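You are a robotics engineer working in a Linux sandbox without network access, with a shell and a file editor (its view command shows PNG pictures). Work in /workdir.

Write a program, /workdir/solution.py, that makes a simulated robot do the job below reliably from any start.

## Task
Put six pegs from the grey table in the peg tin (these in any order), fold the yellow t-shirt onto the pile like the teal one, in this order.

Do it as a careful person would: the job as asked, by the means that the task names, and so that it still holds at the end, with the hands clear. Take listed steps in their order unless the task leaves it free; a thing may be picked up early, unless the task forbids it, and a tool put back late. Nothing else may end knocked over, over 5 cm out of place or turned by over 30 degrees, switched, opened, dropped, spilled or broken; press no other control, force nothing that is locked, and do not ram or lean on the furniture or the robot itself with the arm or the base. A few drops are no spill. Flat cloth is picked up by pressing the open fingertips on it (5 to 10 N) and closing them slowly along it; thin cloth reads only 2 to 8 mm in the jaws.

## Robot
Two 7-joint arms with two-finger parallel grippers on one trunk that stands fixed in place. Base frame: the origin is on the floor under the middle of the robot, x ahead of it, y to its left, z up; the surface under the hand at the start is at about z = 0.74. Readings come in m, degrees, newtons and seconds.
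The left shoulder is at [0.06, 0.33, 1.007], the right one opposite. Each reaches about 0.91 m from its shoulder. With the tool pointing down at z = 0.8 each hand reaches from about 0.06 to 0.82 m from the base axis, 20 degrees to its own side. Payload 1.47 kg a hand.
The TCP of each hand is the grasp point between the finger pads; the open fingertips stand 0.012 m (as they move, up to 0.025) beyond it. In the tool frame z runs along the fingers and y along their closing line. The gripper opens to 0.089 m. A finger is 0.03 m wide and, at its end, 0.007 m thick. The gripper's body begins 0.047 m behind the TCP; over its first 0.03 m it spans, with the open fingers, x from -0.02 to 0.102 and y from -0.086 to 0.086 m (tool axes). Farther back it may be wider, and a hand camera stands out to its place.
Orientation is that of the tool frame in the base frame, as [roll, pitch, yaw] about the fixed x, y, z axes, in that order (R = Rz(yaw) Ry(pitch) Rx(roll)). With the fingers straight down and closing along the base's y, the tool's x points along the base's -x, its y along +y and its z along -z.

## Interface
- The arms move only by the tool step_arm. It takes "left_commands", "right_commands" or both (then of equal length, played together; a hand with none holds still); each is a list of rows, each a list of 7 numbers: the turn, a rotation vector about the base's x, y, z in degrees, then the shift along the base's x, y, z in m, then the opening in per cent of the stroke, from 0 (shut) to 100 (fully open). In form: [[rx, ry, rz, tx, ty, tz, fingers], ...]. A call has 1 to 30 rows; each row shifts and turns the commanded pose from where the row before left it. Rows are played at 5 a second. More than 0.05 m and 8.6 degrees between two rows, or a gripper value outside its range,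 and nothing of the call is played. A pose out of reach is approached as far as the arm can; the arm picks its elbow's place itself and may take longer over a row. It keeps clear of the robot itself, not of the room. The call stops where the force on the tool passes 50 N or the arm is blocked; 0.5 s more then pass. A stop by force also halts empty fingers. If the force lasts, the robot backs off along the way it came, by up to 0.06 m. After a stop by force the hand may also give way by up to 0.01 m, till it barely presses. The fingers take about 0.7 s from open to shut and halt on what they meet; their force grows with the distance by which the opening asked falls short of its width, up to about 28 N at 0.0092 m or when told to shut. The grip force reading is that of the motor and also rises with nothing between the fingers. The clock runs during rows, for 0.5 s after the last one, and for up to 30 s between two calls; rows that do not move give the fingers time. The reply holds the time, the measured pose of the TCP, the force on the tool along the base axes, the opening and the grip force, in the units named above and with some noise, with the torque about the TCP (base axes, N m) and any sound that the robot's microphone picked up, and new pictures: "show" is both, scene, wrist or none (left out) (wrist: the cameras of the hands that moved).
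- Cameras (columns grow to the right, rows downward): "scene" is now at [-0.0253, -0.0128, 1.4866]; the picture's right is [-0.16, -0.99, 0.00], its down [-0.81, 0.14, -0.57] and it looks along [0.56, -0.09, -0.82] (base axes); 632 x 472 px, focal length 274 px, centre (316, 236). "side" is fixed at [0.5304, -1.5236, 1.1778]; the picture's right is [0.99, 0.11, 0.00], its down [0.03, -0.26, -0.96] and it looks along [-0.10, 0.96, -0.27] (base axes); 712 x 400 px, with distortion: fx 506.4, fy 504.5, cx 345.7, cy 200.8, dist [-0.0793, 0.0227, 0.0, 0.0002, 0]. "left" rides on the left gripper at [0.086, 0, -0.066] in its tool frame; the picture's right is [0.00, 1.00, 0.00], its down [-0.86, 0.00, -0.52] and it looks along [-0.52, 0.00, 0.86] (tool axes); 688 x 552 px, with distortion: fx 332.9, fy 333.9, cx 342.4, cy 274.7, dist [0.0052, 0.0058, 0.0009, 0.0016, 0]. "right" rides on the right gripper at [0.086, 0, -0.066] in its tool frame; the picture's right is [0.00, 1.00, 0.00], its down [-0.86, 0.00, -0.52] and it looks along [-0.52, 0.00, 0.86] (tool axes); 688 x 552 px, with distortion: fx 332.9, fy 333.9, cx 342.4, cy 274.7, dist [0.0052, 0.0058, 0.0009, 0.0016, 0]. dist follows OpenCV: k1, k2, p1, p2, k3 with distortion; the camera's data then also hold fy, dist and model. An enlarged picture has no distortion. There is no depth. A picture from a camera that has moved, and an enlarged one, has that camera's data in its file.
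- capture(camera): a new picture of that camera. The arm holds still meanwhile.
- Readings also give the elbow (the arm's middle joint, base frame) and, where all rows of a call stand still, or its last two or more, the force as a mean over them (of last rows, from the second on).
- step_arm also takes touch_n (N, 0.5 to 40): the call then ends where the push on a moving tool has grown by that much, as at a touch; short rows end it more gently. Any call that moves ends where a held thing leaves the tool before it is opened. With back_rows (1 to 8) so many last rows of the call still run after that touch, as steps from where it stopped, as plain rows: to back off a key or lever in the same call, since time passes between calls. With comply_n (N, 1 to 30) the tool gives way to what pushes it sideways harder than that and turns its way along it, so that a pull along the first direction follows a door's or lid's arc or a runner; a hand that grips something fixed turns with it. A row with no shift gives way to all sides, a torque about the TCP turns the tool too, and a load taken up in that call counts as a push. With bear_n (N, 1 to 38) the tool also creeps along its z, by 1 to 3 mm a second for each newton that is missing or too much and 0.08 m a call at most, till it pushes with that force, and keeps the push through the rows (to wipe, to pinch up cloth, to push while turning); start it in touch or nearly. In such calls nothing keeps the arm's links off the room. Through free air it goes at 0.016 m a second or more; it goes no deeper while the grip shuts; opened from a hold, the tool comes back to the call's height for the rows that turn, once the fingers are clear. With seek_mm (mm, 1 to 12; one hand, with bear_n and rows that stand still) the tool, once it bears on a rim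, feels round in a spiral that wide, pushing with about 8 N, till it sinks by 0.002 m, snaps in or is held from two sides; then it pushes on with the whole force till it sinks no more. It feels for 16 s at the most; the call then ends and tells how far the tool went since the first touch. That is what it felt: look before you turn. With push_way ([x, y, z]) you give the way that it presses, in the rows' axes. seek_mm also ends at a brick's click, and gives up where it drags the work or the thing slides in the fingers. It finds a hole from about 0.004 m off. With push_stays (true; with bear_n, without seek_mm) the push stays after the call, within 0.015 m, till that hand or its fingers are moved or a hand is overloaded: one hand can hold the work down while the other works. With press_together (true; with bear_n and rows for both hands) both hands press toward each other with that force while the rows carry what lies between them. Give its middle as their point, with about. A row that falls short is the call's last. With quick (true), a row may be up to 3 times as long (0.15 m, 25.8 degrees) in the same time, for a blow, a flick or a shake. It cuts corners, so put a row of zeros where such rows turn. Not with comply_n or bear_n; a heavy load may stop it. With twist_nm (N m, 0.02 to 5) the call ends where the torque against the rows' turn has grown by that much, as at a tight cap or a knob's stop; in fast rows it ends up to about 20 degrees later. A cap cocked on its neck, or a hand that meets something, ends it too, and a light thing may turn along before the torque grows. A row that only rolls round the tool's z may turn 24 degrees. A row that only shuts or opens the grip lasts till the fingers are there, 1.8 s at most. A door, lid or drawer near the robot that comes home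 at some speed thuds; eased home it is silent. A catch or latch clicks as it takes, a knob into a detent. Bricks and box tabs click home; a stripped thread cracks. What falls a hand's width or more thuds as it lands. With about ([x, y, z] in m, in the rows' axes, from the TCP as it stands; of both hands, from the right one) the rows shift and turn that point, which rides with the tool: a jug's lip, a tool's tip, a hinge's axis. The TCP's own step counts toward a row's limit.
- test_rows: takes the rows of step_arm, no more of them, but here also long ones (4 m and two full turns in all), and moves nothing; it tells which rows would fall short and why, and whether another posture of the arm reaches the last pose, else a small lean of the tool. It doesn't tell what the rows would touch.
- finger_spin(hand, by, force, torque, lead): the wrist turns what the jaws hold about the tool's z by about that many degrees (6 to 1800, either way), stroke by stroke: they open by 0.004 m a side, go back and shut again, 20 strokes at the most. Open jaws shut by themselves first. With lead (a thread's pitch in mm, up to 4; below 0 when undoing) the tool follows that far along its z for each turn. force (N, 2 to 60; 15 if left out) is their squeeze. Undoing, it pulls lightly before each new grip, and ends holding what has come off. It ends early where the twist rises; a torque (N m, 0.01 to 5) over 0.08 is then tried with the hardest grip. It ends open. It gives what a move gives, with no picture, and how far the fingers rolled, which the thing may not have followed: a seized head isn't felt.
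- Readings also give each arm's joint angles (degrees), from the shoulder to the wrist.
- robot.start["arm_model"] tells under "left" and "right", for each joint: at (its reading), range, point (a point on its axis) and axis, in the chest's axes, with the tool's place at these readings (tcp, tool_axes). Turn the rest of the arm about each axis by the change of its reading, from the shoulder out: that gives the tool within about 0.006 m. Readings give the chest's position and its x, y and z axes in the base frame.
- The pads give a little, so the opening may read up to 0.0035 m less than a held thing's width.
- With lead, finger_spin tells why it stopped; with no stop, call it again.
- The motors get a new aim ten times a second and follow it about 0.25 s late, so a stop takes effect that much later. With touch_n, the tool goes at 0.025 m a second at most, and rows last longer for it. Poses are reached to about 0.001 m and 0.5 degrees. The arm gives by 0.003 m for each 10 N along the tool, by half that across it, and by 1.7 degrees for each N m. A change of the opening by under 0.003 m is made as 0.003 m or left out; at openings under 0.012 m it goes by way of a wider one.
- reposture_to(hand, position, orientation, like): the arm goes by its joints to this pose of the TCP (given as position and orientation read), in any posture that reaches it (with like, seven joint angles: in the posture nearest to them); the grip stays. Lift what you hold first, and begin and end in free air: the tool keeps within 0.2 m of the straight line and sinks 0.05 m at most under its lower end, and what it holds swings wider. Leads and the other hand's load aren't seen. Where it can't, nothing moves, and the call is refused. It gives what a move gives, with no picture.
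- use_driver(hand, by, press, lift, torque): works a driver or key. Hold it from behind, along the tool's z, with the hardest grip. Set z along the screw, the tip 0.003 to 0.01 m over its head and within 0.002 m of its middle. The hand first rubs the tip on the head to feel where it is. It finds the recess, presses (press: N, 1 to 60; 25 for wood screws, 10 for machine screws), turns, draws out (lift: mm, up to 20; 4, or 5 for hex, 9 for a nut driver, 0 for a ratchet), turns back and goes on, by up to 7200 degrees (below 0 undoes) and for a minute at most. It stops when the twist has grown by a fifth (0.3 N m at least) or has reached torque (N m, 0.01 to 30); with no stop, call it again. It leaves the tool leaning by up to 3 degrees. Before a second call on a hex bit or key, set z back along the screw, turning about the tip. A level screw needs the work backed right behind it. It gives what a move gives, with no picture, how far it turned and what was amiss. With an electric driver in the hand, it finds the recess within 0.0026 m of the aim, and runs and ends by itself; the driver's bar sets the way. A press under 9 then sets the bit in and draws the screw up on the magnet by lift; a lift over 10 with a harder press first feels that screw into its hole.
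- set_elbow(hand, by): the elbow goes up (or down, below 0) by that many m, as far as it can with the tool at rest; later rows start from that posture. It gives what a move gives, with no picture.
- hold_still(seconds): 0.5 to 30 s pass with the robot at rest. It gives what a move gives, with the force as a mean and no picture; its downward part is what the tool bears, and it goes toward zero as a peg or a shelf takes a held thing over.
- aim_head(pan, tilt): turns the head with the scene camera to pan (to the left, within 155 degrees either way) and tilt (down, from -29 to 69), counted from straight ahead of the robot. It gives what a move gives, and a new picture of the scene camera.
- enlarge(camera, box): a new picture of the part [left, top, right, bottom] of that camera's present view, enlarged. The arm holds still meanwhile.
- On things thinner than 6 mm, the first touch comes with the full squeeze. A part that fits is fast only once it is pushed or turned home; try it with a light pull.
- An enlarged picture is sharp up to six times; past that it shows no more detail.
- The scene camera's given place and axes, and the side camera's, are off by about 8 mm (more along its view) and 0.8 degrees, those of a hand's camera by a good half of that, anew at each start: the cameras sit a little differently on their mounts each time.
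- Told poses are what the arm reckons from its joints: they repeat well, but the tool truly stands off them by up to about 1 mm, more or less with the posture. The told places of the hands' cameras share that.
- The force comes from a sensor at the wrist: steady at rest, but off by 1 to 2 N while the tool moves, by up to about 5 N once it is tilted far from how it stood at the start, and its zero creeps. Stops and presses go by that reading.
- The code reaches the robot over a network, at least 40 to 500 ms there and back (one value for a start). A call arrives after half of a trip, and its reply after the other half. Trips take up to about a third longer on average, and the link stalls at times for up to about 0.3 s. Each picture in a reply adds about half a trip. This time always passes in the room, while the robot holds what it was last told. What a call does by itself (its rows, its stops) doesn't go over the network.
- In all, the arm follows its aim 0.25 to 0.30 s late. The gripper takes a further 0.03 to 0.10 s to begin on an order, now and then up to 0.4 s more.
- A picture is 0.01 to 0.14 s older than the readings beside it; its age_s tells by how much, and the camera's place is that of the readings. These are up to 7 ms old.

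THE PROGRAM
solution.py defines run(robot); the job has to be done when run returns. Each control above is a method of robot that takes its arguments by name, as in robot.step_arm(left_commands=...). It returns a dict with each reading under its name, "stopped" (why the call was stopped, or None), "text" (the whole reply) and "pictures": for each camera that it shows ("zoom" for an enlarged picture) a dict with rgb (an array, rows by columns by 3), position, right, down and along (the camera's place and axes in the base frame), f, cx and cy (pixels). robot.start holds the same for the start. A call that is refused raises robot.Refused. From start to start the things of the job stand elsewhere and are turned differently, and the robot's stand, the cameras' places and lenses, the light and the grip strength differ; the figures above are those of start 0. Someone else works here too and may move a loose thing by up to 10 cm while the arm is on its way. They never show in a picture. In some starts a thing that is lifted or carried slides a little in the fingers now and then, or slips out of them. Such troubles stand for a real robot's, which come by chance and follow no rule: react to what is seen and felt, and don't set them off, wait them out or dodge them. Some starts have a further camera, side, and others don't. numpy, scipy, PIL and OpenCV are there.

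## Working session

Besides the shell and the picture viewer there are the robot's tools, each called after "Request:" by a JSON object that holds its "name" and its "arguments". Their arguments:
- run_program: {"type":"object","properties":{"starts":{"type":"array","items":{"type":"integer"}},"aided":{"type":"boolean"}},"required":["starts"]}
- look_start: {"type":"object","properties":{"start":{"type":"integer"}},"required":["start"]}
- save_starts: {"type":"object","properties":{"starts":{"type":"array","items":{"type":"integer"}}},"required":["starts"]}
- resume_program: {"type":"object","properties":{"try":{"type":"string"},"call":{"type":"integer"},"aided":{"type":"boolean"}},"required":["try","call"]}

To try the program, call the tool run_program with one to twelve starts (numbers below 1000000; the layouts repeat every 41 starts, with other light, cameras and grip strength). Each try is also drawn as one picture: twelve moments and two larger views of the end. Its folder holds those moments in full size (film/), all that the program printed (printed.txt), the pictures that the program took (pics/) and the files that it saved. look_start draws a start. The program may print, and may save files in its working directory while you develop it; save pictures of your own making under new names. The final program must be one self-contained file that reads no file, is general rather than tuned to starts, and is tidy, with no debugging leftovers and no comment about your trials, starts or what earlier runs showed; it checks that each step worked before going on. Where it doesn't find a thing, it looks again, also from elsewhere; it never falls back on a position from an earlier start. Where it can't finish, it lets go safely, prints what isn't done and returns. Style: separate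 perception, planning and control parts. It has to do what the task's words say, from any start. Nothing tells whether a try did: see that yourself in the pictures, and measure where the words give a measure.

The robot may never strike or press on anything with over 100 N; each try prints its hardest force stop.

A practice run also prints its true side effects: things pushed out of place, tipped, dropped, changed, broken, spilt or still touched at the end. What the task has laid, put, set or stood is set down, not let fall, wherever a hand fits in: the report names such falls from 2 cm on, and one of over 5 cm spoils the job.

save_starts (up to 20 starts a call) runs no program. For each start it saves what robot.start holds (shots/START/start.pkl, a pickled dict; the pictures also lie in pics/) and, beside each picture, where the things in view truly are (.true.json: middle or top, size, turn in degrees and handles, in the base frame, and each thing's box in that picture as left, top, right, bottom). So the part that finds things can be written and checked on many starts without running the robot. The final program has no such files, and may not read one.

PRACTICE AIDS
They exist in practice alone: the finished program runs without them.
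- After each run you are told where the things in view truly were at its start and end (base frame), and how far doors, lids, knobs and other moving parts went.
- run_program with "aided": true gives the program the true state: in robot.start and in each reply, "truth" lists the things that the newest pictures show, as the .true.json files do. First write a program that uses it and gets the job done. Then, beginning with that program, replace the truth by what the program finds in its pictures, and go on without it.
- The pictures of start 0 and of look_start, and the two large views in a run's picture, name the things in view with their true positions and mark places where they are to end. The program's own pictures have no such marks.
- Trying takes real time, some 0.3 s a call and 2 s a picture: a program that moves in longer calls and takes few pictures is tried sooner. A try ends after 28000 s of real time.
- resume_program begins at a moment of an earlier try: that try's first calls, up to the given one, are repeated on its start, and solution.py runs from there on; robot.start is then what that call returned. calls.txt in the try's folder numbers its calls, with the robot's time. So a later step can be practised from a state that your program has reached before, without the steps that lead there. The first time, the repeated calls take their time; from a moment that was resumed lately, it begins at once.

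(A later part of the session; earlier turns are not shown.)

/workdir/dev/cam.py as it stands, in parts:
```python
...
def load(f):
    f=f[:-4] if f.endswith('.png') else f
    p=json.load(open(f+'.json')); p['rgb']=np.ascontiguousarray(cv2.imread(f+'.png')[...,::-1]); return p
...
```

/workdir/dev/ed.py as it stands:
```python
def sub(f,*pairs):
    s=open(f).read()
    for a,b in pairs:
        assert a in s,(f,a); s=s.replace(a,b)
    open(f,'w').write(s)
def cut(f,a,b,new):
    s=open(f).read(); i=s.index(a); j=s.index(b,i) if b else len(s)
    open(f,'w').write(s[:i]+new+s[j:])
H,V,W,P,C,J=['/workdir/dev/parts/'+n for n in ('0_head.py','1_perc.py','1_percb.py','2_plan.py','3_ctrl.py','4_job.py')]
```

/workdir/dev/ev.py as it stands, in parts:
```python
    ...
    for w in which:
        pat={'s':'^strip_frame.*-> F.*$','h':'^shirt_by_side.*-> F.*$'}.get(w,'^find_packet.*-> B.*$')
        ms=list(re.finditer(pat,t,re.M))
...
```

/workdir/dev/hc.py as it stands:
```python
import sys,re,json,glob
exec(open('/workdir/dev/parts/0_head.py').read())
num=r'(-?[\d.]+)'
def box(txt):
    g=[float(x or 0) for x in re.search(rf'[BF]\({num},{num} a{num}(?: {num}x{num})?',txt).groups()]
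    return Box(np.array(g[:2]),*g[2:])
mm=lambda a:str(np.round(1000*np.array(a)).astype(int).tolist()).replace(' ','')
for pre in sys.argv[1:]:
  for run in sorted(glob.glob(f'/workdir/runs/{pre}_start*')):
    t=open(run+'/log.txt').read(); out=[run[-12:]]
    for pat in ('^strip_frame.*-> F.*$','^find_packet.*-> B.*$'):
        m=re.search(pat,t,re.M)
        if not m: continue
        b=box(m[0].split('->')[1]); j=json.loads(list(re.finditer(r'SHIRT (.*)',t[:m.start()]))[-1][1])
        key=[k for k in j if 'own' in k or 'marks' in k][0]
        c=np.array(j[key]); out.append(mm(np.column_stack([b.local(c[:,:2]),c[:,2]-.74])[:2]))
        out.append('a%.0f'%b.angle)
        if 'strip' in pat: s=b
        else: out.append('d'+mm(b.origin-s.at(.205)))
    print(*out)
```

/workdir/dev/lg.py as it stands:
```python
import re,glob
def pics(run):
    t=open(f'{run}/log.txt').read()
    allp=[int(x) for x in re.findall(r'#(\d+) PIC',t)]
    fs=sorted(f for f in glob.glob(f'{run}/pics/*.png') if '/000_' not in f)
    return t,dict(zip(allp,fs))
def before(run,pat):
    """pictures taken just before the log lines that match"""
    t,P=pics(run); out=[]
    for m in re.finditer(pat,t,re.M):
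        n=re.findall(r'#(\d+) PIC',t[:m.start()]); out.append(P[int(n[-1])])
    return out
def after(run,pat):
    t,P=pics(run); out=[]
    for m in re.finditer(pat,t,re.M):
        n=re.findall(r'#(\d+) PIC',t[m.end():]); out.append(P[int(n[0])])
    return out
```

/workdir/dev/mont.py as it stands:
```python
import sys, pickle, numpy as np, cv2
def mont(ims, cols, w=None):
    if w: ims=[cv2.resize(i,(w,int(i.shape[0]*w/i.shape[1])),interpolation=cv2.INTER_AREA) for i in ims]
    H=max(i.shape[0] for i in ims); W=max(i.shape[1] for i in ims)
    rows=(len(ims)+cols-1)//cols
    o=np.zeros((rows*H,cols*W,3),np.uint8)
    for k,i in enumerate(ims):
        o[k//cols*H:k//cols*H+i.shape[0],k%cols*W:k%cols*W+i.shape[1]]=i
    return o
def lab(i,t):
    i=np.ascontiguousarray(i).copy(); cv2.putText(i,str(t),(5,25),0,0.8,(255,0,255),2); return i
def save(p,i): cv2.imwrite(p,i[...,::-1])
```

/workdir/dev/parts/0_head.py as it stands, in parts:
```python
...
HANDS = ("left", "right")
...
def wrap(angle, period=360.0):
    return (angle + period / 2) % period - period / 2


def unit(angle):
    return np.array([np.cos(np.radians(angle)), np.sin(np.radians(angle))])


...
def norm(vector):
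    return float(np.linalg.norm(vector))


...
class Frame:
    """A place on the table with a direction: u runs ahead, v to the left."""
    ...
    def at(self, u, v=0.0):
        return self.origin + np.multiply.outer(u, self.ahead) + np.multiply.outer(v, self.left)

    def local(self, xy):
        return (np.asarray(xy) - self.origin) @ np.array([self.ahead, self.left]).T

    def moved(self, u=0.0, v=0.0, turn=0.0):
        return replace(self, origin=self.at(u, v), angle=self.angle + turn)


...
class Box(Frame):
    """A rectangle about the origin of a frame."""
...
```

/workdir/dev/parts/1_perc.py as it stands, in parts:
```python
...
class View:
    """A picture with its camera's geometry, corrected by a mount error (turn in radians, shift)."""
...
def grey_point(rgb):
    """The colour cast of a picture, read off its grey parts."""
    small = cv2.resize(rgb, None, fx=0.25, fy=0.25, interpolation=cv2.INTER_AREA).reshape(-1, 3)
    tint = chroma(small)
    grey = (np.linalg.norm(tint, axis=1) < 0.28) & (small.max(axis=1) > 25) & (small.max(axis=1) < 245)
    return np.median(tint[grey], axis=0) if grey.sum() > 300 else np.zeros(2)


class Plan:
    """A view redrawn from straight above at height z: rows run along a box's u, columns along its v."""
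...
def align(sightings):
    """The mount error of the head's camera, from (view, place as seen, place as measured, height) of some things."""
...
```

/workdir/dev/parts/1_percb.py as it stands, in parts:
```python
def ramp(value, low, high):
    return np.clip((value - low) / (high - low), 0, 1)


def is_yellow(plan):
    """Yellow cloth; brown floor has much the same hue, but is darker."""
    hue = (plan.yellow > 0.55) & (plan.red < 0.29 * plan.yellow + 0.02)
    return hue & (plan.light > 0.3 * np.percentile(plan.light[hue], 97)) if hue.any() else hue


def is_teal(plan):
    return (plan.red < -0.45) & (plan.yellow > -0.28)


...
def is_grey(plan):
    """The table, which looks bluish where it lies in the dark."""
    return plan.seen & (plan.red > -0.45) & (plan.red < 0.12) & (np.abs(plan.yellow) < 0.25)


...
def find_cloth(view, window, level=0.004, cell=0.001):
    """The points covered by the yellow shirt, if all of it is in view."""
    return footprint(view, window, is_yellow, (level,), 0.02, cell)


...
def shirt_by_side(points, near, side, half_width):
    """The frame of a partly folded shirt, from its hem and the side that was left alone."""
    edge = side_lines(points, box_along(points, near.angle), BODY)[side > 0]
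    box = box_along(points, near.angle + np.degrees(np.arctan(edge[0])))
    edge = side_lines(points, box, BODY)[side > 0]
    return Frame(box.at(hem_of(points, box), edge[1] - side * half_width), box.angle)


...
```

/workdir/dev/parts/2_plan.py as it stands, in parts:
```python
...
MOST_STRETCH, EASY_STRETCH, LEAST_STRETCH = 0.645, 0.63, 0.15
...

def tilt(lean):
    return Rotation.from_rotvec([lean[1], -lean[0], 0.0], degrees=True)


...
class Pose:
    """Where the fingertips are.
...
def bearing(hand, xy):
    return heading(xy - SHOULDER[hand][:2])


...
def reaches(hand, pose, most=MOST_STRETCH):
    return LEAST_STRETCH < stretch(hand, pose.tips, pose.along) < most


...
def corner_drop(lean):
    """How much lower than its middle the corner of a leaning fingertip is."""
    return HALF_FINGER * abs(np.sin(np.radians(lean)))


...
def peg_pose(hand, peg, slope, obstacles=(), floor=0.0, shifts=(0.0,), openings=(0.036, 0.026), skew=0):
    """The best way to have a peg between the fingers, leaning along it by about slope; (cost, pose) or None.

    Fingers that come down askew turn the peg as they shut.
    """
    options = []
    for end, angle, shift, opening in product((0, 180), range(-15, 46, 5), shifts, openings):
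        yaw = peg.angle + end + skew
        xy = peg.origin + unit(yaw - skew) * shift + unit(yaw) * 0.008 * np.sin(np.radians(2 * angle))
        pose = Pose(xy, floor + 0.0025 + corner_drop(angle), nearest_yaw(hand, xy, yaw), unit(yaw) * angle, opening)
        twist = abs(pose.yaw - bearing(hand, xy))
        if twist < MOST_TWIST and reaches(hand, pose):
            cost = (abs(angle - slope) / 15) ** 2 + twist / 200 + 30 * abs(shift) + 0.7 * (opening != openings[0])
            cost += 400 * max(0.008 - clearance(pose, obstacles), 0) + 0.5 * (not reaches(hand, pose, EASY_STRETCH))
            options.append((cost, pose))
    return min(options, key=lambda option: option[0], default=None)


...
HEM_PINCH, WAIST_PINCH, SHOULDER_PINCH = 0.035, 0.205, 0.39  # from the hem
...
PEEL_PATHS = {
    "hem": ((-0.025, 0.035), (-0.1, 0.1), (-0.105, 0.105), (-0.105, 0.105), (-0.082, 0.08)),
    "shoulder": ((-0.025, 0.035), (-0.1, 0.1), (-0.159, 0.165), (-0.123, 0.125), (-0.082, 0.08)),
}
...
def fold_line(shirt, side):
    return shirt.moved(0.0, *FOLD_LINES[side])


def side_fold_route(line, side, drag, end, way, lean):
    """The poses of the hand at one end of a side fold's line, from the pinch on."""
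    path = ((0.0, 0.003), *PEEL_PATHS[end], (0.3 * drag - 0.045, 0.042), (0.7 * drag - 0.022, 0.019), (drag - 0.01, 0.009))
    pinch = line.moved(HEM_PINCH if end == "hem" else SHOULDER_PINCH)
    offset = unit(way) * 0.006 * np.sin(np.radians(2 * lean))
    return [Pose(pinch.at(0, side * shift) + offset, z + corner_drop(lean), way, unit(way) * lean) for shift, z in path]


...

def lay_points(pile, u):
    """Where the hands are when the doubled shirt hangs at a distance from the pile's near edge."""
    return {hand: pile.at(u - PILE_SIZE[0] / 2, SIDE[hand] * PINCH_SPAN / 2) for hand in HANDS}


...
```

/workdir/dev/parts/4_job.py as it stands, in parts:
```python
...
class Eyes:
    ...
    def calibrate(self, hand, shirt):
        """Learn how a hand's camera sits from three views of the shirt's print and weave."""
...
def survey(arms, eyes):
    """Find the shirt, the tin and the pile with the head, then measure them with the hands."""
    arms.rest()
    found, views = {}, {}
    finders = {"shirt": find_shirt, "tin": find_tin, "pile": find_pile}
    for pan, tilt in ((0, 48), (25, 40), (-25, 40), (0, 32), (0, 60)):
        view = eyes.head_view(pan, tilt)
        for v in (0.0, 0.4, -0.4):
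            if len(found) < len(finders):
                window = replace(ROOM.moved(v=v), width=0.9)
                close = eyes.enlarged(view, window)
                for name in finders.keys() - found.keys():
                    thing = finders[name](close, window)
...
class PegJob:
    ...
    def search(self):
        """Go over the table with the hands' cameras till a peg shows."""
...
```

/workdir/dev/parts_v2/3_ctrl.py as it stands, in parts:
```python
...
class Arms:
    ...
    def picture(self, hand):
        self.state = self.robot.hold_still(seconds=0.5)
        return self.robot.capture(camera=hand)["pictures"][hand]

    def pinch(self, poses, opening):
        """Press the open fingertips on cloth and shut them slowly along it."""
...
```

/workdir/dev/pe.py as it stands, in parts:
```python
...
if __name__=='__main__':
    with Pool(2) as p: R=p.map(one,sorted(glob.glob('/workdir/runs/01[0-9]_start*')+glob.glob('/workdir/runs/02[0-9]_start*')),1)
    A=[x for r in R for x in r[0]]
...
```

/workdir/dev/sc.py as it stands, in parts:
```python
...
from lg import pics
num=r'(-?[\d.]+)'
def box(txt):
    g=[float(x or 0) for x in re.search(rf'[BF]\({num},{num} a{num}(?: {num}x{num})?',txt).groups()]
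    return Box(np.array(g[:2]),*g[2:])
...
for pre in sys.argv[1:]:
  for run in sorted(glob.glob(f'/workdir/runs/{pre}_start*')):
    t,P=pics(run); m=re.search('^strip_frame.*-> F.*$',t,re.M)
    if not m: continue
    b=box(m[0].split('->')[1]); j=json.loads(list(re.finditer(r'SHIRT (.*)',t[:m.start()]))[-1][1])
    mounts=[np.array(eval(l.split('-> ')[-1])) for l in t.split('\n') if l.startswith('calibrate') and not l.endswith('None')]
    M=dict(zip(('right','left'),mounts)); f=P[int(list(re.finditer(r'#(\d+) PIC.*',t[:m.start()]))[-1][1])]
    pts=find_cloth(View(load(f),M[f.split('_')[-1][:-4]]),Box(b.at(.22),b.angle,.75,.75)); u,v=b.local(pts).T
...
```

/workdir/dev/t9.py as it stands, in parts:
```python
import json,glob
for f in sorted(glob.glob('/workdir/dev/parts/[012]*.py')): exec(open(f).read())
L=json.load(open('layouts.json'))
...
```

```bash
cd /workdir/dev; export OMP_NUM_THREADS=1; python3 ev.py 022 e 4 2>&1 | sed 's/corners.*neck/neck/' | cut -c1-120; python3 hc.py 022; python3 sc.py 022 | tail -1; tail -42 ../runs/022_start266/log.txt | cut -c1-260 | grep -v "REPOSTURE"
```

```text
250 e over near,far,right,left [3, 9, -1, 1] neck [113, 8] top 0.822 blue [7, -6] -1
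252 e over near,far,right,left [8, -13, 12, -2] neck [91, -8] top 0.821 blue [6, 3] -1
254 e over near,far,right,left [6, 0, 0, 5] neck [103, -5] top 0.823 blue [8, 4] 0
258 e over near,far,right,left [2, 3, 6, 8] neck [107, -9] top 0.818 blue [7, 2] -1
259 e over near,far,right,left [11, 0, -7, 7] neck [101, 24] top 0.821 blue [6, -2] -1
262 e over near,far,right,left [2, 5, 9, 2] neck [109, -9] top 0.815 blue [8, -4] -1
263 e over near,far,right,left [4, 5, -1, 7] neck [105, 19] top 0.82 blue [7, -2] -1
267 e over near,far,right,left [0, 5, 10, 2] neck [107, 3] top 0.82 blue [13, 5] -3
268 e over near,far,right,left [7, -2, 3, 0] neck [104, 0] top 0.816 blue [12, 2] -2
272 e over near,far,right,left [6, 3, 4, 4] neck [109, -4] top 0.817 blue [7, -2] -3
283 e over near,far,right,left [12, -6, 8, 7] neck [100, 9] top 0.821 blue [5, 2] -1
022_start250 [[1,24,2],[13,-36,2]] a-3 [[65,32,47],[41,-31,48]] a2 d[55,-222]
022_start252 [[-9,23,2],[0,-31,1]] a-1 [[81,42,56],[88,-30,53]] a-17 d[-50,-341]
022_start254 [[0,29,2],[13,-40,2]] a-1 [[58,67,46],[65,-38,48]] a5 d[-37,-207]
022_start258 [[4,23,2],[12,-39,1]] a-1 [[54,32,48],[65,-42,45]] a22 d[-88,-256]
022_start259 [[-4,21,2],[13,-26,2]] a-3 [[82,67,56],[51,-40,51]] a-4 d[58,-244]
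022_start262 [[2,27,2],[12,-28,2]] a0 [[73,66,46],[67,-40,46]] a-10 d[83,-234]
022_start263 [[0,16,2],[9,-16,1]] a-3 [[68,36,46],[51,-36,48]] a-1 d[49,-196]
022_start266
022_start267 [[0,24,2],[10,-34,2]] a-2 [[53,53,50],[51,-31,46]] a2 d[80,-446]
022_start268 [[-4,24,2],[6,-34,1]] a-1 [[72,33,51],[71,-32,48]] a14 d[30,-229]
022_start272 [[3,23,2],[8,-40,1]] a-3 [[53,33,46],[71,-61,46]] a0 d[-73,-202]
022_start283 [[-3,18,2],[11,-30,1]] a-2 [[76,42,50],[60,-34,49]] a-5 d[-64,-302]
avg L [84,84,84,86,89] R [-85,-84,-85,-86,-86] hem [23,-32] slv [26,-32] neck,len [3,442]
  #158 t238 r382 ['touch_n'] l8 P(0.754,0.423,0.023 y7 l-0,-0 o0.0151) F[-0.3,0.1,0.1] q[-2,61,-12,53,12,66,-5]
   TEXT stopped in row 7 (left hand): the force on the tool changed by as much as was asked; the commanded pose now lies on the row's line, as far along as the tool got
  #159 t239 r385  l2 P(0.754,0.422,0.022 y7 l-0,-0 o0.0223) F[-0.3,0.1,-0.2] q[-1,61,-12,53,12,66,-5]
  #160 t241 r387  l3 P(0.754,0.423,0.100 y7 l2,0 o0.0223) F[-0.3,0.3,-0.3] q[-1,54,-13,54,11,71,-5]
set_down [left,P(0.755,0.422,0.007 y8 l0,0 o0.022),0.04] -> True
  #161 t242 r388  l2 P(0.754,0.422,0.160 y8 l4,0 o0.0223) F[-0.1,0.4,-0.4] q[-1,50,-13,52,10,75,-4]
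  #163 PIC aim_head {'pan': 0, 'tilt': 48} 
  #164 PIC enlarge {'camera': 'scene', 'box': [0, 143, 284, 343]} 
find_pegs [B(0.720,0.465 a-0.1 0.800x0.660)] -> [B(0.701,0.441 a80.1 0.098x0.015),B(0.781,0.450 a174.3 0.098x0.015),B(0.741,0.423 a81.8 0.098x0.015),B(0.767,0.397 a-171.6 0.098x0.015)]
  #165 PIC enlarge {'camera': 'scene', 'box': [171, 142, 446, 343]} 
find_pegs [B(0.719,0.025 a-0.1 0.800x0.660)] -> []
  #166 PIC enlarge {'camera': 'scene', 'box': [354, 142, 632, 343]} 
find_pegs [B(0.718,-0.475 a-0.1 0.800x0.660)] -> []
loose_pegs [] -> []
  #168 t251 r406  l1 P(0.662,0.100,0.411 y-0 l16,-8 o0.0889) F[0.4,0.3,-0.2] q[19,23,2,58,1,81,20]
  #170 PIC capture {'camera': 'left'} peg tin [0.754, 0.421, 0.744] -96.0; llow t-shirt [0.676, 0.045, 0.742] ; fudge box [0.585, -0.66, 0.75] -8.0
find_shirt [B(0.669,0.045 a-0.1 0.750x0.750)] -> F(0.450,0.045 a0.0)
  #173 t261 r423  r3 P(0.485,0.136,0.053 y-1 l0,0 o0.0364) F[0.1,0.3,0.0] q[19,48,41,83,-34,61,67]
  #175 t267 r432  l3 P(0.847,0.134,0.062 y-8 l40,-5 o0.0356) F[0.4,0.2,0.1] q[5,57,11,73,-44,14,40]
   TEXT every row is in reach
  #177 t268 r443  l4 P(0.845,0.133,0.013 y-7 l40,-5 o0.0356) F[0.6,0.2,0.5] q[7,62,7,70,-44,10,43] r4 P(0.485,0.136,0.004 y0 l0,-0 o0.0364) F[-0.2,0.3,0.1] q[19,53,39,84,-37,57,68]
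  #178 t272 r524 ['bear_n'] l8 P(0.852,0.132,0.012 y-7 l40,-5 o0.0032) F[-2.5,0.5,8.1] q[7,64,8,68,-44,11,42] r8 P(0.488,0.138,0.002 y0 l0,0 o0.004) F[1.0,-0.6,8.0] q[19,53,39,83,-38,56,68]
  #179 t276 r661  l18 P(0.846,0.143,0.014 y-7 l40,-5 o0.0032) F[-0.2,-1.6,4.4] q[6,62,8,71,-44,10,42] r18 P(0.483,0.145,0.005 y-0 l-0,-0 o0.004) F[0.5,-1.0,4.4] q[22,54,38,81,-36,58,68]
  #180 t278 r683  l4 P(0.846,0.160,0.054 y-7 l39,-5 o0.0274) F[0.5,1.0,0.7] q[2,56,12,75,-43,12,37] r4 P(0.483,0.160,0.046 y-0 l-0,-0 o0.0274) F[0.1,0.5,-0.4] q[22,52,40,77,-35,64,68]
  #181 t280 r686  l3 P(0.845,0.158,0.158 y-7 l39,-5 o0.0274) F[0.3,0.1,0.0] q[-1,47,19,76,-37,22,30]
  #183 t284 r692  r3 P(0.482,0.159,0.160 y-0 l-0,-0 o0.0274) F[0.1,-0.1,0.0] q[24,45,42,68,-29,77,64]
fold_side [F(0.450,0.136 a-0.3),1,0.02] -> None
  #186 t293 r703  l1 P(0.664,0.100,0.412 y-0 l16,-8 o0.0889) F[0.4,0.2,0.4] q[19,23,3,58,0,81,21]
  #188 PIC capture {'camera': 'left'} peg tin [0.754, 0.421, 0.744] -96.0; llow t-shirt [0.68, 0.035, 0.745] ; fudge box [0.585, -0.66, 0.75] -8.0
   SHIRT {"name": "yellow t-shirt", "centre": [0.68, 0.035, 0.745], "corners": [[0.447, 0.145, 0.755], [0.453, -0.1, 0.742], [0.802, -0.18, 0.742], [0.864, 0.159, 0.748]], "top_z": 0.763, "own_corners": [[0.446, 0.086, 0.742], [0.453, -0.1, 0.742], [0.802, -0.
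shirt_by_side [arr(111319, 2),F(0.450,0.045 a0.0),-1,0.1665] -> F(0.466,0.069 a0.3)
overhang [arr(111319, 2),F(0.465,0.160 a-0.0),1] -> -0.002842
END
```

View /workdir/dev/m0.png

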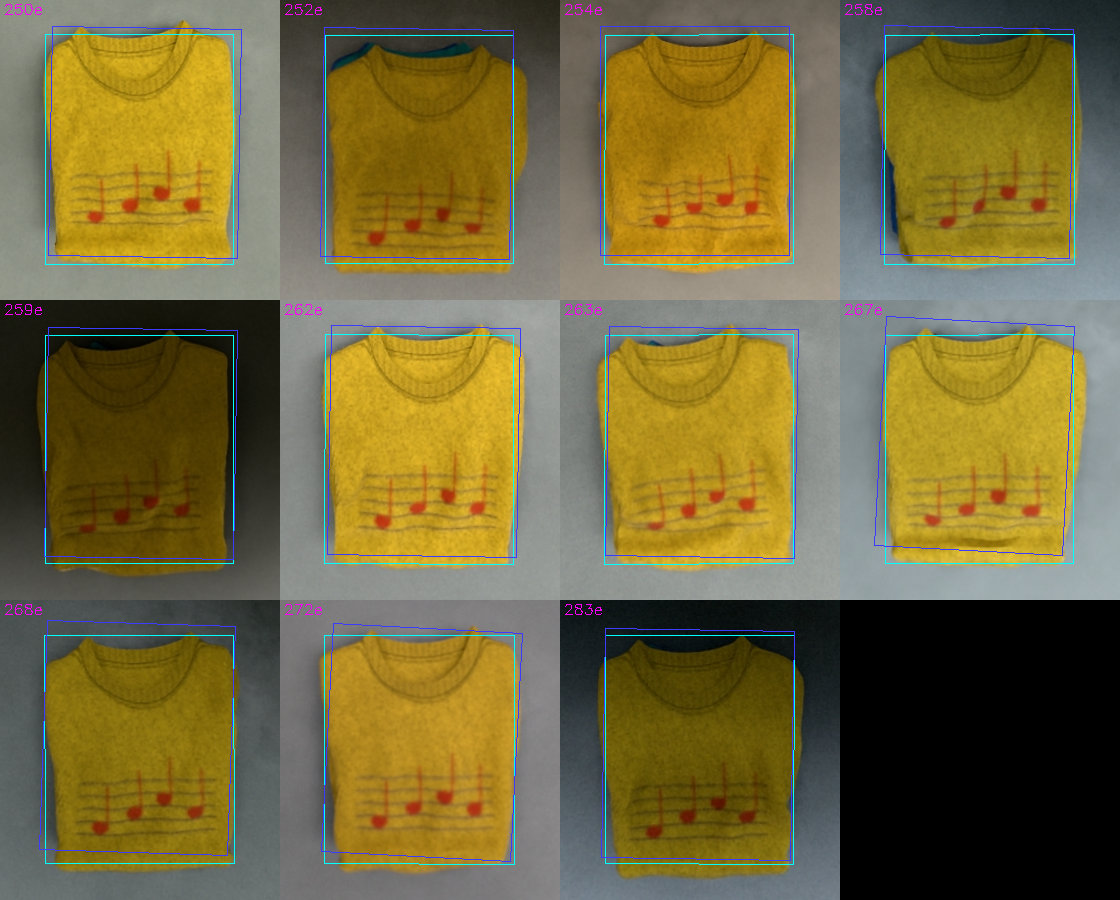

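```bash
cd /workdir/dev; export OMP_NUM_THREADS=1; python3 sc.py 022 | cut -c1-100; python3 ev.py 022 h 1 266 >/dev/null; cp m0.png m1.png; cat > hs.py <<'EOF'
"""hs.py run starts: plan views after the first side fold, with the next fold line"""
import sys,re,json,glob
for f in sorted(glob.glob('/workdir/dev/parts/[012]*.py')): exec(open(f).read())
from cam import load
from lg import pics
from mont import *
num=r'(-?[\d.]+)'
def box(txt):
    g=[float(x or 0) for x in re.search(rf'[BF]\({num},{num} a{num}(?: {num}x{num})?',txt).groups()]
    return Box(np.array(g[:2]),*g[2:])
mm=lambda a:str(np.round(1000*np.array(a)).astype(int).tolist()).replace(' ','')
ims=[]
for run in sorted(glob.glob(f'/workdir/runs/{sys.argv[1]}_start*')):
    t,P=pics(run); m=re.search('^shirt_by_side.*-> F.*$',t,re.M)
    if not m: continue
    b=box(m[0].split('->')[1]); j=json.loads(list(re.finditer(r'SHIRT (.*)',t[:m.start()]))[-1][1])
    mounts=[np.array(eval(l.split('-> ')[-1])) for l in t.split('\n') if l.startswith('calibrate') and not l.endswith('None')]
    M=dict(zip(('right','left'),mounts)); f=P[int(list(re.finditer(r'#(\d+) PIC.*',t[:m.start()]))[-1][1])]
    view=View(load(f),M[f.split('_')[-1][:-4]]); pts=find_cloth(view,Box(b.at(.22),b.angle,.75,.75)); u,v=b.local(pts).T
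    c=b.local(np.array(j['own_corners']+[j['neck']])[:,:2]); o=re.search(r'^fold_side \[F\((.*?)\)',t,re.M)[1]
    print(run[-3:],'L',mm([v[abs(u-s)<.003].max() for s in (.02,.205,.39)]),'hemR',mm(c[1]),'slvR',mm(c[2]),'neck',mm(c[4]),'line',o,'now',b.origin,b.angle)
    if run[-3:] in sys.argv[2:]:
        win=Box(b.at(.22,-.07),b.angle,.5,.42); pl=Plan(view,win,.004,.0012); im=pl.rgb.copy()
        for l in (b,fold_line(b,1),fold_line(b,-1)): cv2.polylines(im,[np.int32(((win.local(l.at(np.array([0,.44])))+win.size/2)/pl.cell)[:,::-1])],False,(0,0,255),1)
        ims.append(lab(im[::-1,::-1],run[-3:]))
if ims: save('m0.png',mont(ims,4))
EOF
python3 hs.py 022 266 259 263 258
```

```text
250 L [86,86,84,86,87] R [-85,-86,-86,-84,-86] hem [24,-36] slv [30,-20] neck,len [7,448]
252 L [85,88,89,89,93] R [-89,-86,-87,-89,-93] hem [23,-31] slv [16,-56] neck,len [-2,436]
254 L [84,85,88,89,91] R [-82,-86,-88,-88,-87] hem [29,-40] slv [-2,10] neck,len [1,443]
258 L [84,83,82,84,89] R [-92,-84,-83,-83,-84] hem [23,-39] slv [11,-15] neck,len [-4,444]
259 L [82,84,83,87,89] R [-84,-84,-85,-86,-87] hem [21,-26] slv [52,-15] neck,len [20,446]
262 L [83,83,85,87,88] R [-83,-83,-86,-87,-87] hem [27,-28] slv [30,-57] neck,len [2,444]
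263 L [81,82,83,87,88] R [-81,-83,-86,-85,-83] hem [16,-16] slv [42,-23] neck,len [9,440]
267 L [85,84,84,86,90] R [-84,-84,-86,-85,-87] hem [24,-34] slv [34,-63] neck,len [4,442]
268 L [86,86,85,85,85] R [-88,-86,-86,-84,-86] hem [24,-34] slv [18,-43] neck,len [-10,434]
272 L [88,82,81,83,88] R [-81,-83,-83,-84,-84] hem [23,-40] slv [14,-8] neck,len [-4,441]
283 L [84,83,84,87,90] R [-84,-83,-84,-86,-87] hem [18,-30] slv [38,-58] neck,len [7,440]
avg L [84,84,84,86,89] R [-85,-84,-85,-86,-86] hem [23,-32] slv [26,-32] neck,len [3,442]
250 L [88,86,81] hemR [0,-166] slvR [347,-251] neck [428,0] line 0.294,0.035 a-0.4 now [ 0.299 -0.025] -1.0
252 L [77,87,90] hemR [-5,-170] slvR [343,-254] neck [422,-1] line 0.404,0.210 a-1.2 now [0.412 0.146] -1.2
254 L [86,89,89] hemR [-1,-166] slvR [348,-251] neck [428,-1] line 0.394,-0.015 a-0.1 now [ 0.401 -0.079] -0.6
258 L [84,81,87] hemR [-2,-167] slvR [345,-254] neck [426,-8] line 0.446,-0.015 a0.0 now [ 0.448 -0.074] -0.3
259 L [82,85,80] hemR [1,-168] slvR [349,-246] neck [425,5] line 0.297,0.086 a-0.9 now [0.303 0.021] -0.9
262 L [83,87,84] hemR [0,-169] slvR [348,-252] neck [429,1] line 0.303,0.109 a-0.1 now [0.309 0.039] 1.2
263 L [86,84,80] hemR [0,-169] slvR [348,-252] neck [427,-6] line 0.345,0.037 a-0.5 now [ 0.351 -0.023] -0.6
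266 L [78,84,87] hemR [-14,-169] slvR [335,-251] neck [412,0] line 0.450,0.136 a-0.3 now [0.466 0.069] 0.3
267 L [82,83,82] hemR [-2,-168] slvR [345,-252] neck [425,-3] line 0.239,0.251 a-0.3 now [0.244 0.19 ] -0.3
268 L [84,85,83] hemR [-2,-170] slvR [346,-254] neck [426,-4] line 0.446,0.188 a-0.1 now [0.45  0.118] 1.0
272 L [85,81,82] hemR [-1,-167] slvR [346,-252] neck [428,-11] line 0.444,0.036 a-0.2 now [ 0.446 -0.025] -1.1
283 L [78,84,87] hemR [1,-167] slvR [347,-252] neck [429,-1] line 0.394,0.084 a-0.2 now [0.397 0.022] -0.3
```

View /workdir/dev/m0.png

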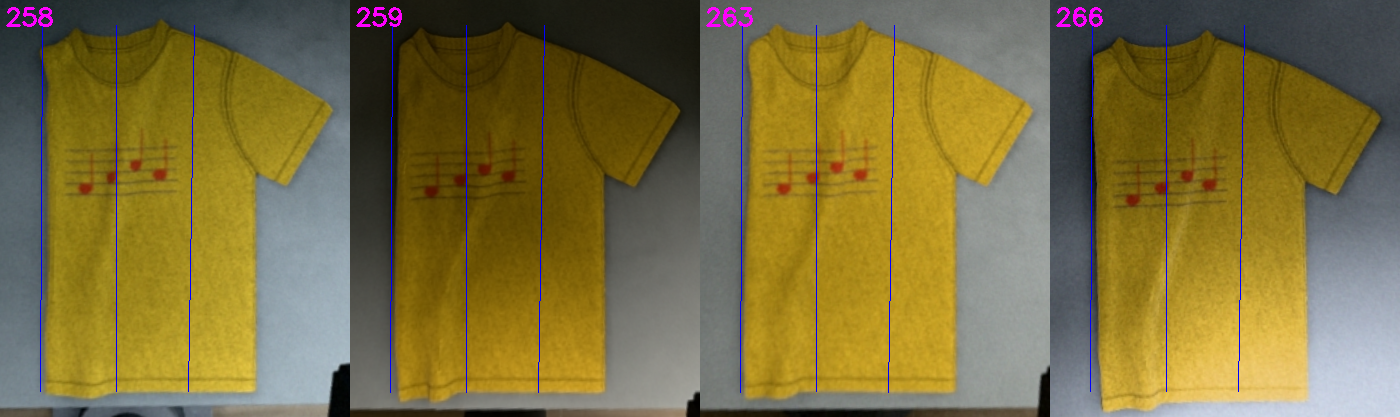

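```bash
cd /workdir/dev; export OMP_NUM_THREADS=1; cat > t10.py <<'EOF'
import sys,re,json,glob
for f in sorted(glob.glob('/workdir/dev/parts/[012]*.py')): exec(open(f).read())
from cam import load
from lg import pics
from mont import *
run='/workdir/runs/022_start266'; t,P=pics(run)
mounts=[np.array(eval(l.split('-> ')[-1])) for l in t.split('\n') if l.startswith('calibrate') and not l.endswith('None')]
print(mounts)
view=View(load(P[188]),mounts[1]); win=Box(np.array([.66,0.0]),0,.56,.46); pl=Plan(view,win,.004,.0013)
m=is_yellow(pl); im=pl.rgb.copy(); im[~m]//=3
for x in (0.44,0.45,0.455,.46,.47,.48,.5,.6,.8):
    i=int((x-.38)/.0013); j=int((.0+.23)/.0013); print(x,pl.rgb[i,j],pl.red[i,j].round(2),pl.yellow[i,j].round(2))
print(grey_point(view.picture['rgb']))
save('m0.png',mont([cv2.resize(view.picture['rgb'],(540,433)),im[::-1,::-1]],2))
EOF
python3 t10.py
```

```text
[array([ 0.0019, -0.0116, -0.0023,  0.0032, -0.0022, -0.006 ]), array([-0.0009, -0.0011,  0.0063,  0.0007, -0.0026, -0.0034])]
0.44 [201 211 227] 0.02 0.01
0.45 [195 199 218] 0.04 0.0
0.455 [216 203 170] 0.12 0.26
0.46 [240 207 122] 0.21 0.6
0.47 [232 193  92] 0.24 0.79
0.48 [236 200 105] 0.22 0.71
0.5 [238 201 100] 0.23 0.77
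0.6 [185 151  43] 0.26 1.28
0.8 [113  91  10] 0.27 2.0
[-0.06317902 -0.08269167]
```

View /workdir/dev/m0.png

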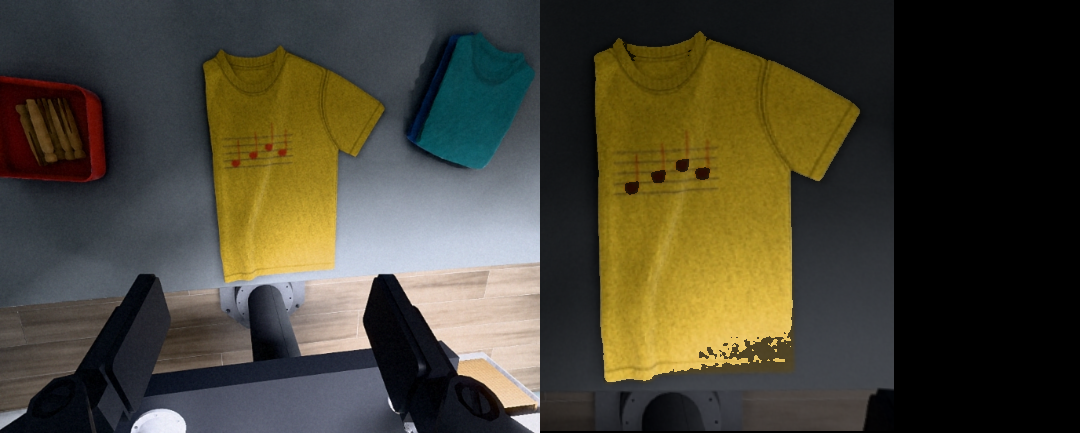

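```bash
cd /workdir/dev; export OMP_NUM_THREADS=1; cat > fe.py <<'EOF'
"""fe.py aug runs...: the large finders on logged pictures, against the logged results"""
import sys,re,glob,json
from multiprocessing import Pool
for f in sorted(glob.glob('/workdir/dev/parts/[012]*.py')): exec(open(f).read())
from cam import load
from lg import pics
num=r'(-?[\d.]+)'; AUG=sys.argv[1]
def box(txt):
    g=[float(x or 0) for x in re.search(rf'[BF]\({num},{num} a{num}(?: {num}x{num})?',txt).groups()]
    return Box(np.array(g[:2]),*g[2:])
def aug(p):
    x=np.float32(p['rgb'])
    if AUG=='dark': x=x*np.array([.6,.63,.65])-5
    if AUG=='bright': x=x*1.15+10
    if AUG=='warm': x=x*np.array([1.08,1,.9])
    if AUG=='cold': x=x*np.array([.92,1,1.1])
    p['rgb']=np.uint8(np.clip(x,0,255)); return p
def one(run):
    t,P=pics(run); out=[]; seen=set()
    cal=[(m.start(),np.array(eval(m[1]))) for m in re.finditer(r'^calibrate.*-> (\[.*\])$',t,re.M)]
    al=[(m.start(),np.array(eval(m[1]))) for m in re.finditer(r'^align.*-> (\[.*\])$',t,re.M)]
    for m in re.finditer(r'^(find_shirt|find_packet|find_pile|find_tin|shirt_by_side) \[(.*)\] -> ([BF].*)$',t,re.M):
        f=P[int(re.findall(r'#(\d+) PIC',t[:m.start()])[-1])]; cam=f.split('_')[-1][:-4]
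        if (m[1],cam) in seen and m[1]=='find_pile': continue
        seen.add((m[1],cam))
        mount=np.zeros(6) if cam=='zoom' else cal[cam=='left'][1]
        view=View(aug(load(f)),mount); w=box(m[2]); ref=box(m[3])
        if m[1]=='shirt_by_side':
            a=m[2].split(','); pts=find_cloth(view,Box(w.at(.22),w.angle,.75,.75)); r=None if pts is None else shirt_by_side(pts,w,int(a[-2]),float(a[-1]))
        else: r=globals()[m[1]](view,w)
        e=9 if r is None else norm(r.origin-ref.origin)+abs(wrap(r.angle-ref.angle,90))*.002*(m[1]!='find_tin')
        out.append((m[1],cam,e,f[14:]))
    return out
with Pool(2) as p: R=[x for r in p.map(one,[r for pre in sys.argv[2:] for r in sorted(glob.glob(f'/workdir/runs/{pre}_start*'))],1) for x in r]
print(AUG,len(R),[(x[0][5:],x[3].replace('_start',':').replace('/pics/',' ')[:-4],'None' if x[2]==9 else round(x[2]*1000)) for x in R if x[2]>(.015 if x[1]=='zoom' else .006)])
EOF
python3 fe.py bright 015 022 2>&1 | tail -3 | cut -c1-1500
python3 - <<'EOF'
from ed import *
sub(W,('''    """Yellow cloth; brown floor has much the same hue, but is darker."""
    hue = (plan.yellow > 0.55) & (plan.red < 0.29 * plan.yellow + 0.02)
''','''    """Yellow cloth, which is paler where it glares; brown floor has much the same hue, but is darker."""
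    glare = ramp(plan.light, 190, 235)
    hue = (plan.yellow > 0.55 - 0.17 * glare) & (plan.red < (0.29 + 0.1 * glare) * plan.yellow + 0.02)
'''))
EOF
for a in none bright dark warm cold; do python3 fe.py $a 015 022 2>&1 | tail -3 | cut -c1-1200; done
```

```text
bright 272 [('tin', '015:214 005_zoom', 'None'), ('packet', '015:217 366_right', 'None'), ('tin', '015:218 005_zoom', 'None'), ('tin', '015:222 005_zoom', 'None'), ('pile', '015:225 005_zoom', 'None'), ('packet', '015:225 316_right', 'None'), ('tin', '015:228 005_zoom', 'None'), ('tin', '015:231 005_zoom', 'None'), ('tin', '015:237 005_zoom', 'None'), ('tin', '015:242 005_zoom', 'None'), ('_by_side', '022:266 221_left', 8)]
none 272 [('tin', '015:214 005_zoom', 'None'), ('packet', '015:217 366_right', 'None'), ('tin', '015:218 005_zoom', 'None'), ('tin', '015:222 005_zoom', 'None'), ('pile', '015:225 005_zoom', 'None'), ('packet', '015:225 316_right', 'None'), ('tin', '015:228 005_zoom', 'None'), ('tin', '015:231 005_zoom', 'None'), ('tin', '015:237 005_zoom', 'None'), ('tin', '015:242 005_zoom', 'None'), ('_by_side', '022:266 221_left', 12)]
bright 272 [('tin', '015:214 005_zoom', 'None'), ('packet', '015:217 366_right', 'None'), ('tin', '015:218 005_zoom', 'None'), ('tin', '015:222 005_zoom', 'None'), ('pile', '015:225 005_zoom', 'None'), ('packet', '015:225 316_right', 'None'), ('tin', '015:228 005_zoom', 'None'), ('tin', '015:231 005_zoom', 'None'), ('tin', '015:237 005_zoom', 'None'), ('tin', '015:242 005_zoom', 'None'), ('_by_side', '022:266 221_left', 12)]
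dark 272 [('tin', '015:214 005_zoom', 'None'), ('packet', '015:217 366_right', 'None'), ('tin', '015:218 005_zoom', 'None'), ('pile', '015:218 007_zoom', 'None'), ('tin', '015:222 005_zoom', 'None'), ('pile', '015:225 005_zoom', 'None'), ('packet', '015:225 316_right', 'None'), ('tin', '015:228 005_zoom', 'None'), ('tin', '015:231 005_zoom', 'None'), ('tin', '015:237 005_zoom', 'None'), ('tin', '015:242 005_zoom', 'None'), ('pile', '022:283 007_zoom', 'None'), ('pile', '022:283 022_right', 12)]
warm 272 [('tin', '015:214 005_zoom', 'None'), ('packet', '015:217 366_right', 'None'), ('tin', '015:218 005_zoom', 'None'), ('tin', '015:222 005_zoom', 'None'), ('pile', '015:225 005_zoom', 'None'), ('packet', '015:225 316_right', 'None'), ('tin', '015:228 005_zoom', 'None'), ('tin', '015:231 005_zoom', 'None'), ('tin', '015:237 005_zoom', 'None'), ('tin', '015:242 005_zoom', 'None'), ('_by_side', '022:266 221_left', 13)]
cold 272 [('tin', '015:214 005_zoom', 'None'), ('packet', '015:217 366_right', 'None'), ('tin', '015:218 005_zoom', 'None'), ('tin', '015:222 005_zoom', 'None'), ('pile', '015:225 005_zoom', 'None'), ('packet', '015:225 316_right', 'None'), ('tin', '015:228 005_zoom', 'None'), ('tin', '015:231 005_zoom', 'None'), ('tin', '015:237 005_zoom', 'None'), ('tin', '015:242 005_zoom', 'None'), ('_by_side', '022:266 221_left', 10)]
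```

```bash
cd /workdir/dev; export OMP_NUM_THREADS=1; cat > t10.py <<'EOF'
import sys,re,json,glob
for f in sorted(glob.glob('/workdir/dev/parts/[012]*.py')): exec(open(f).read())
from cam import load
from mont import *
ims=[]
for f,c in (('022_start283/pics/007_zoom.png',(.69,-.43)),('022_start283/pics/022_right.png',(.69,-.43)),('015_start218/pics/007_zoom.png',(.69,-.38))):
  for dark in (0,1):
    p=load('/workdir/runs/'+f)
    if dark: p['rgb']=np.uint8(np.clip(np.float32(p['rgb'])*np.array([.6,.63,.65])-5,0,255))
    pl=Plan(View(p),Box(np.array(c),0,.4,.4),.03,.002); m=is_teal(pl); im=np.uint8(np.clip(pl.rgb*2.,0,255))
    im2=im.copy(); im2[m]=(255,0,255)
    print(f[9:],dark,[(pl.rgb[i,j].tolist(),round(float(pl.red[i,j]),2),round(float(pl.yellow[i,j]),2)) for i,j in ((100,100),(135,75),(185,100))],grey_point(p['rgb']).round(2))
    ims.append(np.vstack([im[::-1,::-1],im2[::-1,::-1]]))
save('m0.png',mont(ims,6))
EOF
python3 t10.py
```

```text
283/pics/007_zoom.png 0 [([16, 93, 103], -1.44, -0.05), ([9, 73, 76], -1.74, -0.01), ([10, 19, 18], -0.38, 0.08)] [-0.07 -0.04]
283/pics/007_zoom.png 1 [([4, 53, 61], -1.72, -0.06), ([1, 40, 44], -2.15, -0.02), ([1, 6, 6], -0.55, 0.09)] [-0.12 -0.08]
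283/pics/022_right.png 0 [([0, 58, 66], -2.33, -0.04), ([1, 41, 45], -2.14, -0.02), ([9, 18, 21], -0.34, -0.02)] [-0.11 -0.07]
283/pics/022_right.png 1 [([0, 31, 37], -2.06, -0.04), ([0, 20, 23], -1.63, -0.03), ([0, 6, 8], -0.55, -0.04)] [-0.15 -0.1 ]
218/pics/007_zoom.png 0 [([7, 80, 84], -1.87, -0.01), ([4, 50, 53], -1.96, -0.02), ([16, 27, 29], -0.37, -0.04)] [-0.07 -0.04]
218/pics/007_zoom.png 1 [([0, 45, 49], -2.29, -0.01), ([0, 26, 30], -1.87, -0.04), ([4, 11, 13], -0.52, -0.06)] [-0.12 -0.07]
```

View /workdir/dev/m0.png

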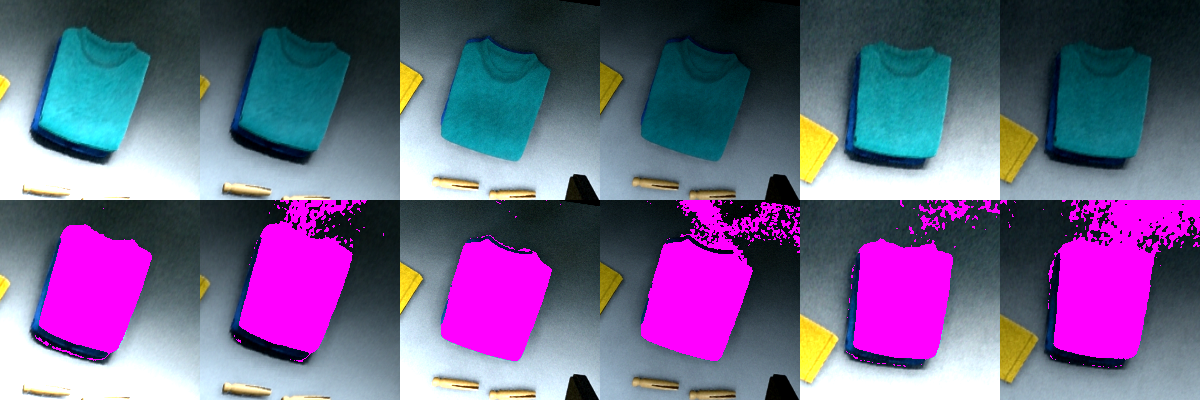

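```bash
cd /workdir/dev; export OMP_NUM_THREADS=1; cat > e12.py <<'EOF'
from ed import *
sub(W,('''def is_teal(plan):
    return (plan.red < -0.45) & (plan.yellow > -0.28)
''','''def lacks_red(plan):
    """In the dark even the table looks greenish, so it takes more there."""
    return plan.red < -0.45 - 0.45 * ramp(plan.light, 110, 40)


def is_teal(plan):
    return lacks_red(plan) & (plan.yellow > -0.28)
'''),
('''    """The table, which looks bluish where it lies in the dark."""
    return plan.seen & (plan.red > -0.45) & (plan.red < 0.12)''','''    return plan.seen & ~lacks_red(plan) & (plan.red < 0.12)'''))
cut(P,'def side_fold_route','def lay_points','''def side_fold_route(pinch, side, drag, end, way, lean):
    """The poses of the hand that pinches one end of a side fold's line."""
    laying = (0.3 * drag - 0.045, 0.042), (0.7 * drag - 0.022, 0.019), (drag - 0.01, 0.009)
    offset = unit(way) * 0.006 * np.sin(np.radians(2 * lean))
    return [Pose(pinch.at(0, side * shift) + offset, z + corner_drop(lean), way, unit(way) * lean)
            for shift, z in ((0.0, 0.003), *PEEL_PATHS[end], *laying)]


def side_fold_routes(hand, pinch, side, drag, end):
    """The routes within a hand's reach, as (cost, route), from the most upright one.

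    The hand at the shoulder leans for reach, the one at the hem to make room for the other arm.
    """
    outward = bearing(hand, pinch.origin)
    if end == "hem":
        outward = np.clip(outward, -55, 55)
    routes = []
    for lean, share in product(range(0, 46, 5), (0.0, 0.5, 1.0)):
        turn = share * (outward - pinch.angle)
        route = side_fold_route(pinch, side, drag, end, pinch.angle + turn, lean)
        if end == "shoulder" or share == (lean > 0):
            if all(reaches(hand, pose, MOST_STRETCH - 0.004) for pose in route):
                routes.append((lean + abs(turn) / 3, route))
    return routes


def side_folds(line, side, drag):
    """Ways of folding one side under along a line, as routes for both hands; the later ones stop short of the shoulder."""
    for short in (0.0, 0.012, 0.025, 0.04):
        options = []
        for far, near in (HANDS, HANDS[::-1]):
            far_routes = side_fold_routes(far, line.moved(SHOULDER_PINCH - short), side, drag, "shoulder")
            if far_routes:
                far_cost, far_route = min(far_routes, key=cost_of)
                options += [(cost + 2 * far_cost, {near: route, far: far_route})
                            for cost, route in side_fold_routes(near, line.moved(HEM_PINCH), side, drag, "hem")[::2]]
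        yield from (routes for _, routes in sorted(options, key=cost_of))


''')
s=open(P).read().replace('key=lambda option: option[0]','key=cost_of')
s=s.replace('''def tilt(lean):''','''def cost_of(option):
    return option[0]


def tilt(lean):''')
open(P,'w').write(s)
EOF
python3 e12.py; cat > t9.py <<'EOF'
import json,glob
for f in sorted(glob.glob('/workdir/dev/parts/[012]*.py')): exec(open(f).read())
L=json.load(open('layouts.json'))
for k,T in sorted(L.items(),key=lambda x:int(x[0])):
    if T['shirt'][0]<.66: continue
    o=[]
    for dx in (0,.01,.025):
      for side,dy in ((1,0),(-1,.015),(-1,.04)):
        s=Frame(np.array([T['shirt'][0]-.232+dx,T['shirt'][1]+dy]),0); ln=fold_line(s,side)
        r=next(side_folds(ln,side,.02*(side>0)),None)
        if r is None: o.append('--'); continue
        h=list(r)[1]; o.append(f"{h[0]}{int(1000*ln.local(r[h][0].xy)[0])}/{norm(r[h][0].lean):.0f}")
    print(k,T['shirt'][:2],*o)
EOF
python3 t9.py; for a in none dark bright; do python3 fe.py $a 015 022 2>&1 | tail -3 | sed "s/('tin', '015:... 005_zoom', 'None'),//g"| cut -c1-1200; done; sed -i "s/glob.glob('\/workdir\/runs\/01\[0-9\]_start\*')+glob.glob('\/workdir\/runs\/02\[0-9\]_start\*')/[r for r in glob.glob('\/workdir\/runs\/0[1-9][0-9]_start*') if 'loose_pegs' in open(r+'\/log.txt').read()]/" pe.py; python3 pe.py none q; python3 pe.py dark q
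```

```text
12 [0.676, -0.105] r395/35 r395/35 r395/35 r395/40 r395/35 r395/40 r395/45 r395/40 r395/45
20 [0.676, 0.045] l395/40 l395/40 l395/35 l395/40 l395/45 l395/40 l395/45 l383/45 l395/45
22 [0.676, 0.095] l395/35 l395/35 l395/30 l395/35 l395/35 l395/35 l395/40 l395/40 l395/40
23 [0.676, -0.055] r395/40 r395/40 r395/45 r395/45 r395/45 r395/45 r370/40 r383/45 r370/45
26 [0.676, -0.055] r395/40 r395/40 r395/45 r395/45 r395/45 r395/45 r370/40 r383/45 r370/45
none 272 [ ('packet', '015:217 366_right', 'None'),   ('pile', '015:225 005_zoom', 'None'), ('packet', '015:225 316_right', 'None'),     ('_by_side', '022:266 221_left', 12)]
dark 272 [ ('packet', '015:217 366_right', 'None'),   ('pile', '015:225 005_zoom', 'None'), ('packet', '015:225 316_right', 'None'),    ('tin', '015:242 005_zoom', 'None')]
bright 272 [ ('packet', '015:217 366_right', 'None'),   ('pile', '015:225 005_zoom', 'None'), ('packet', '015:225 316_right', 'None'),     ('_by_side', '022:266 221_left', 12)]
none runs 59 close 503 {'MISS': 9, 'NOCLOSE': 23, 'FP': 11}
dark runs 59 close 503 {'MISS': 11, 'NOCLOSE': 19, 'FP': 9}
```

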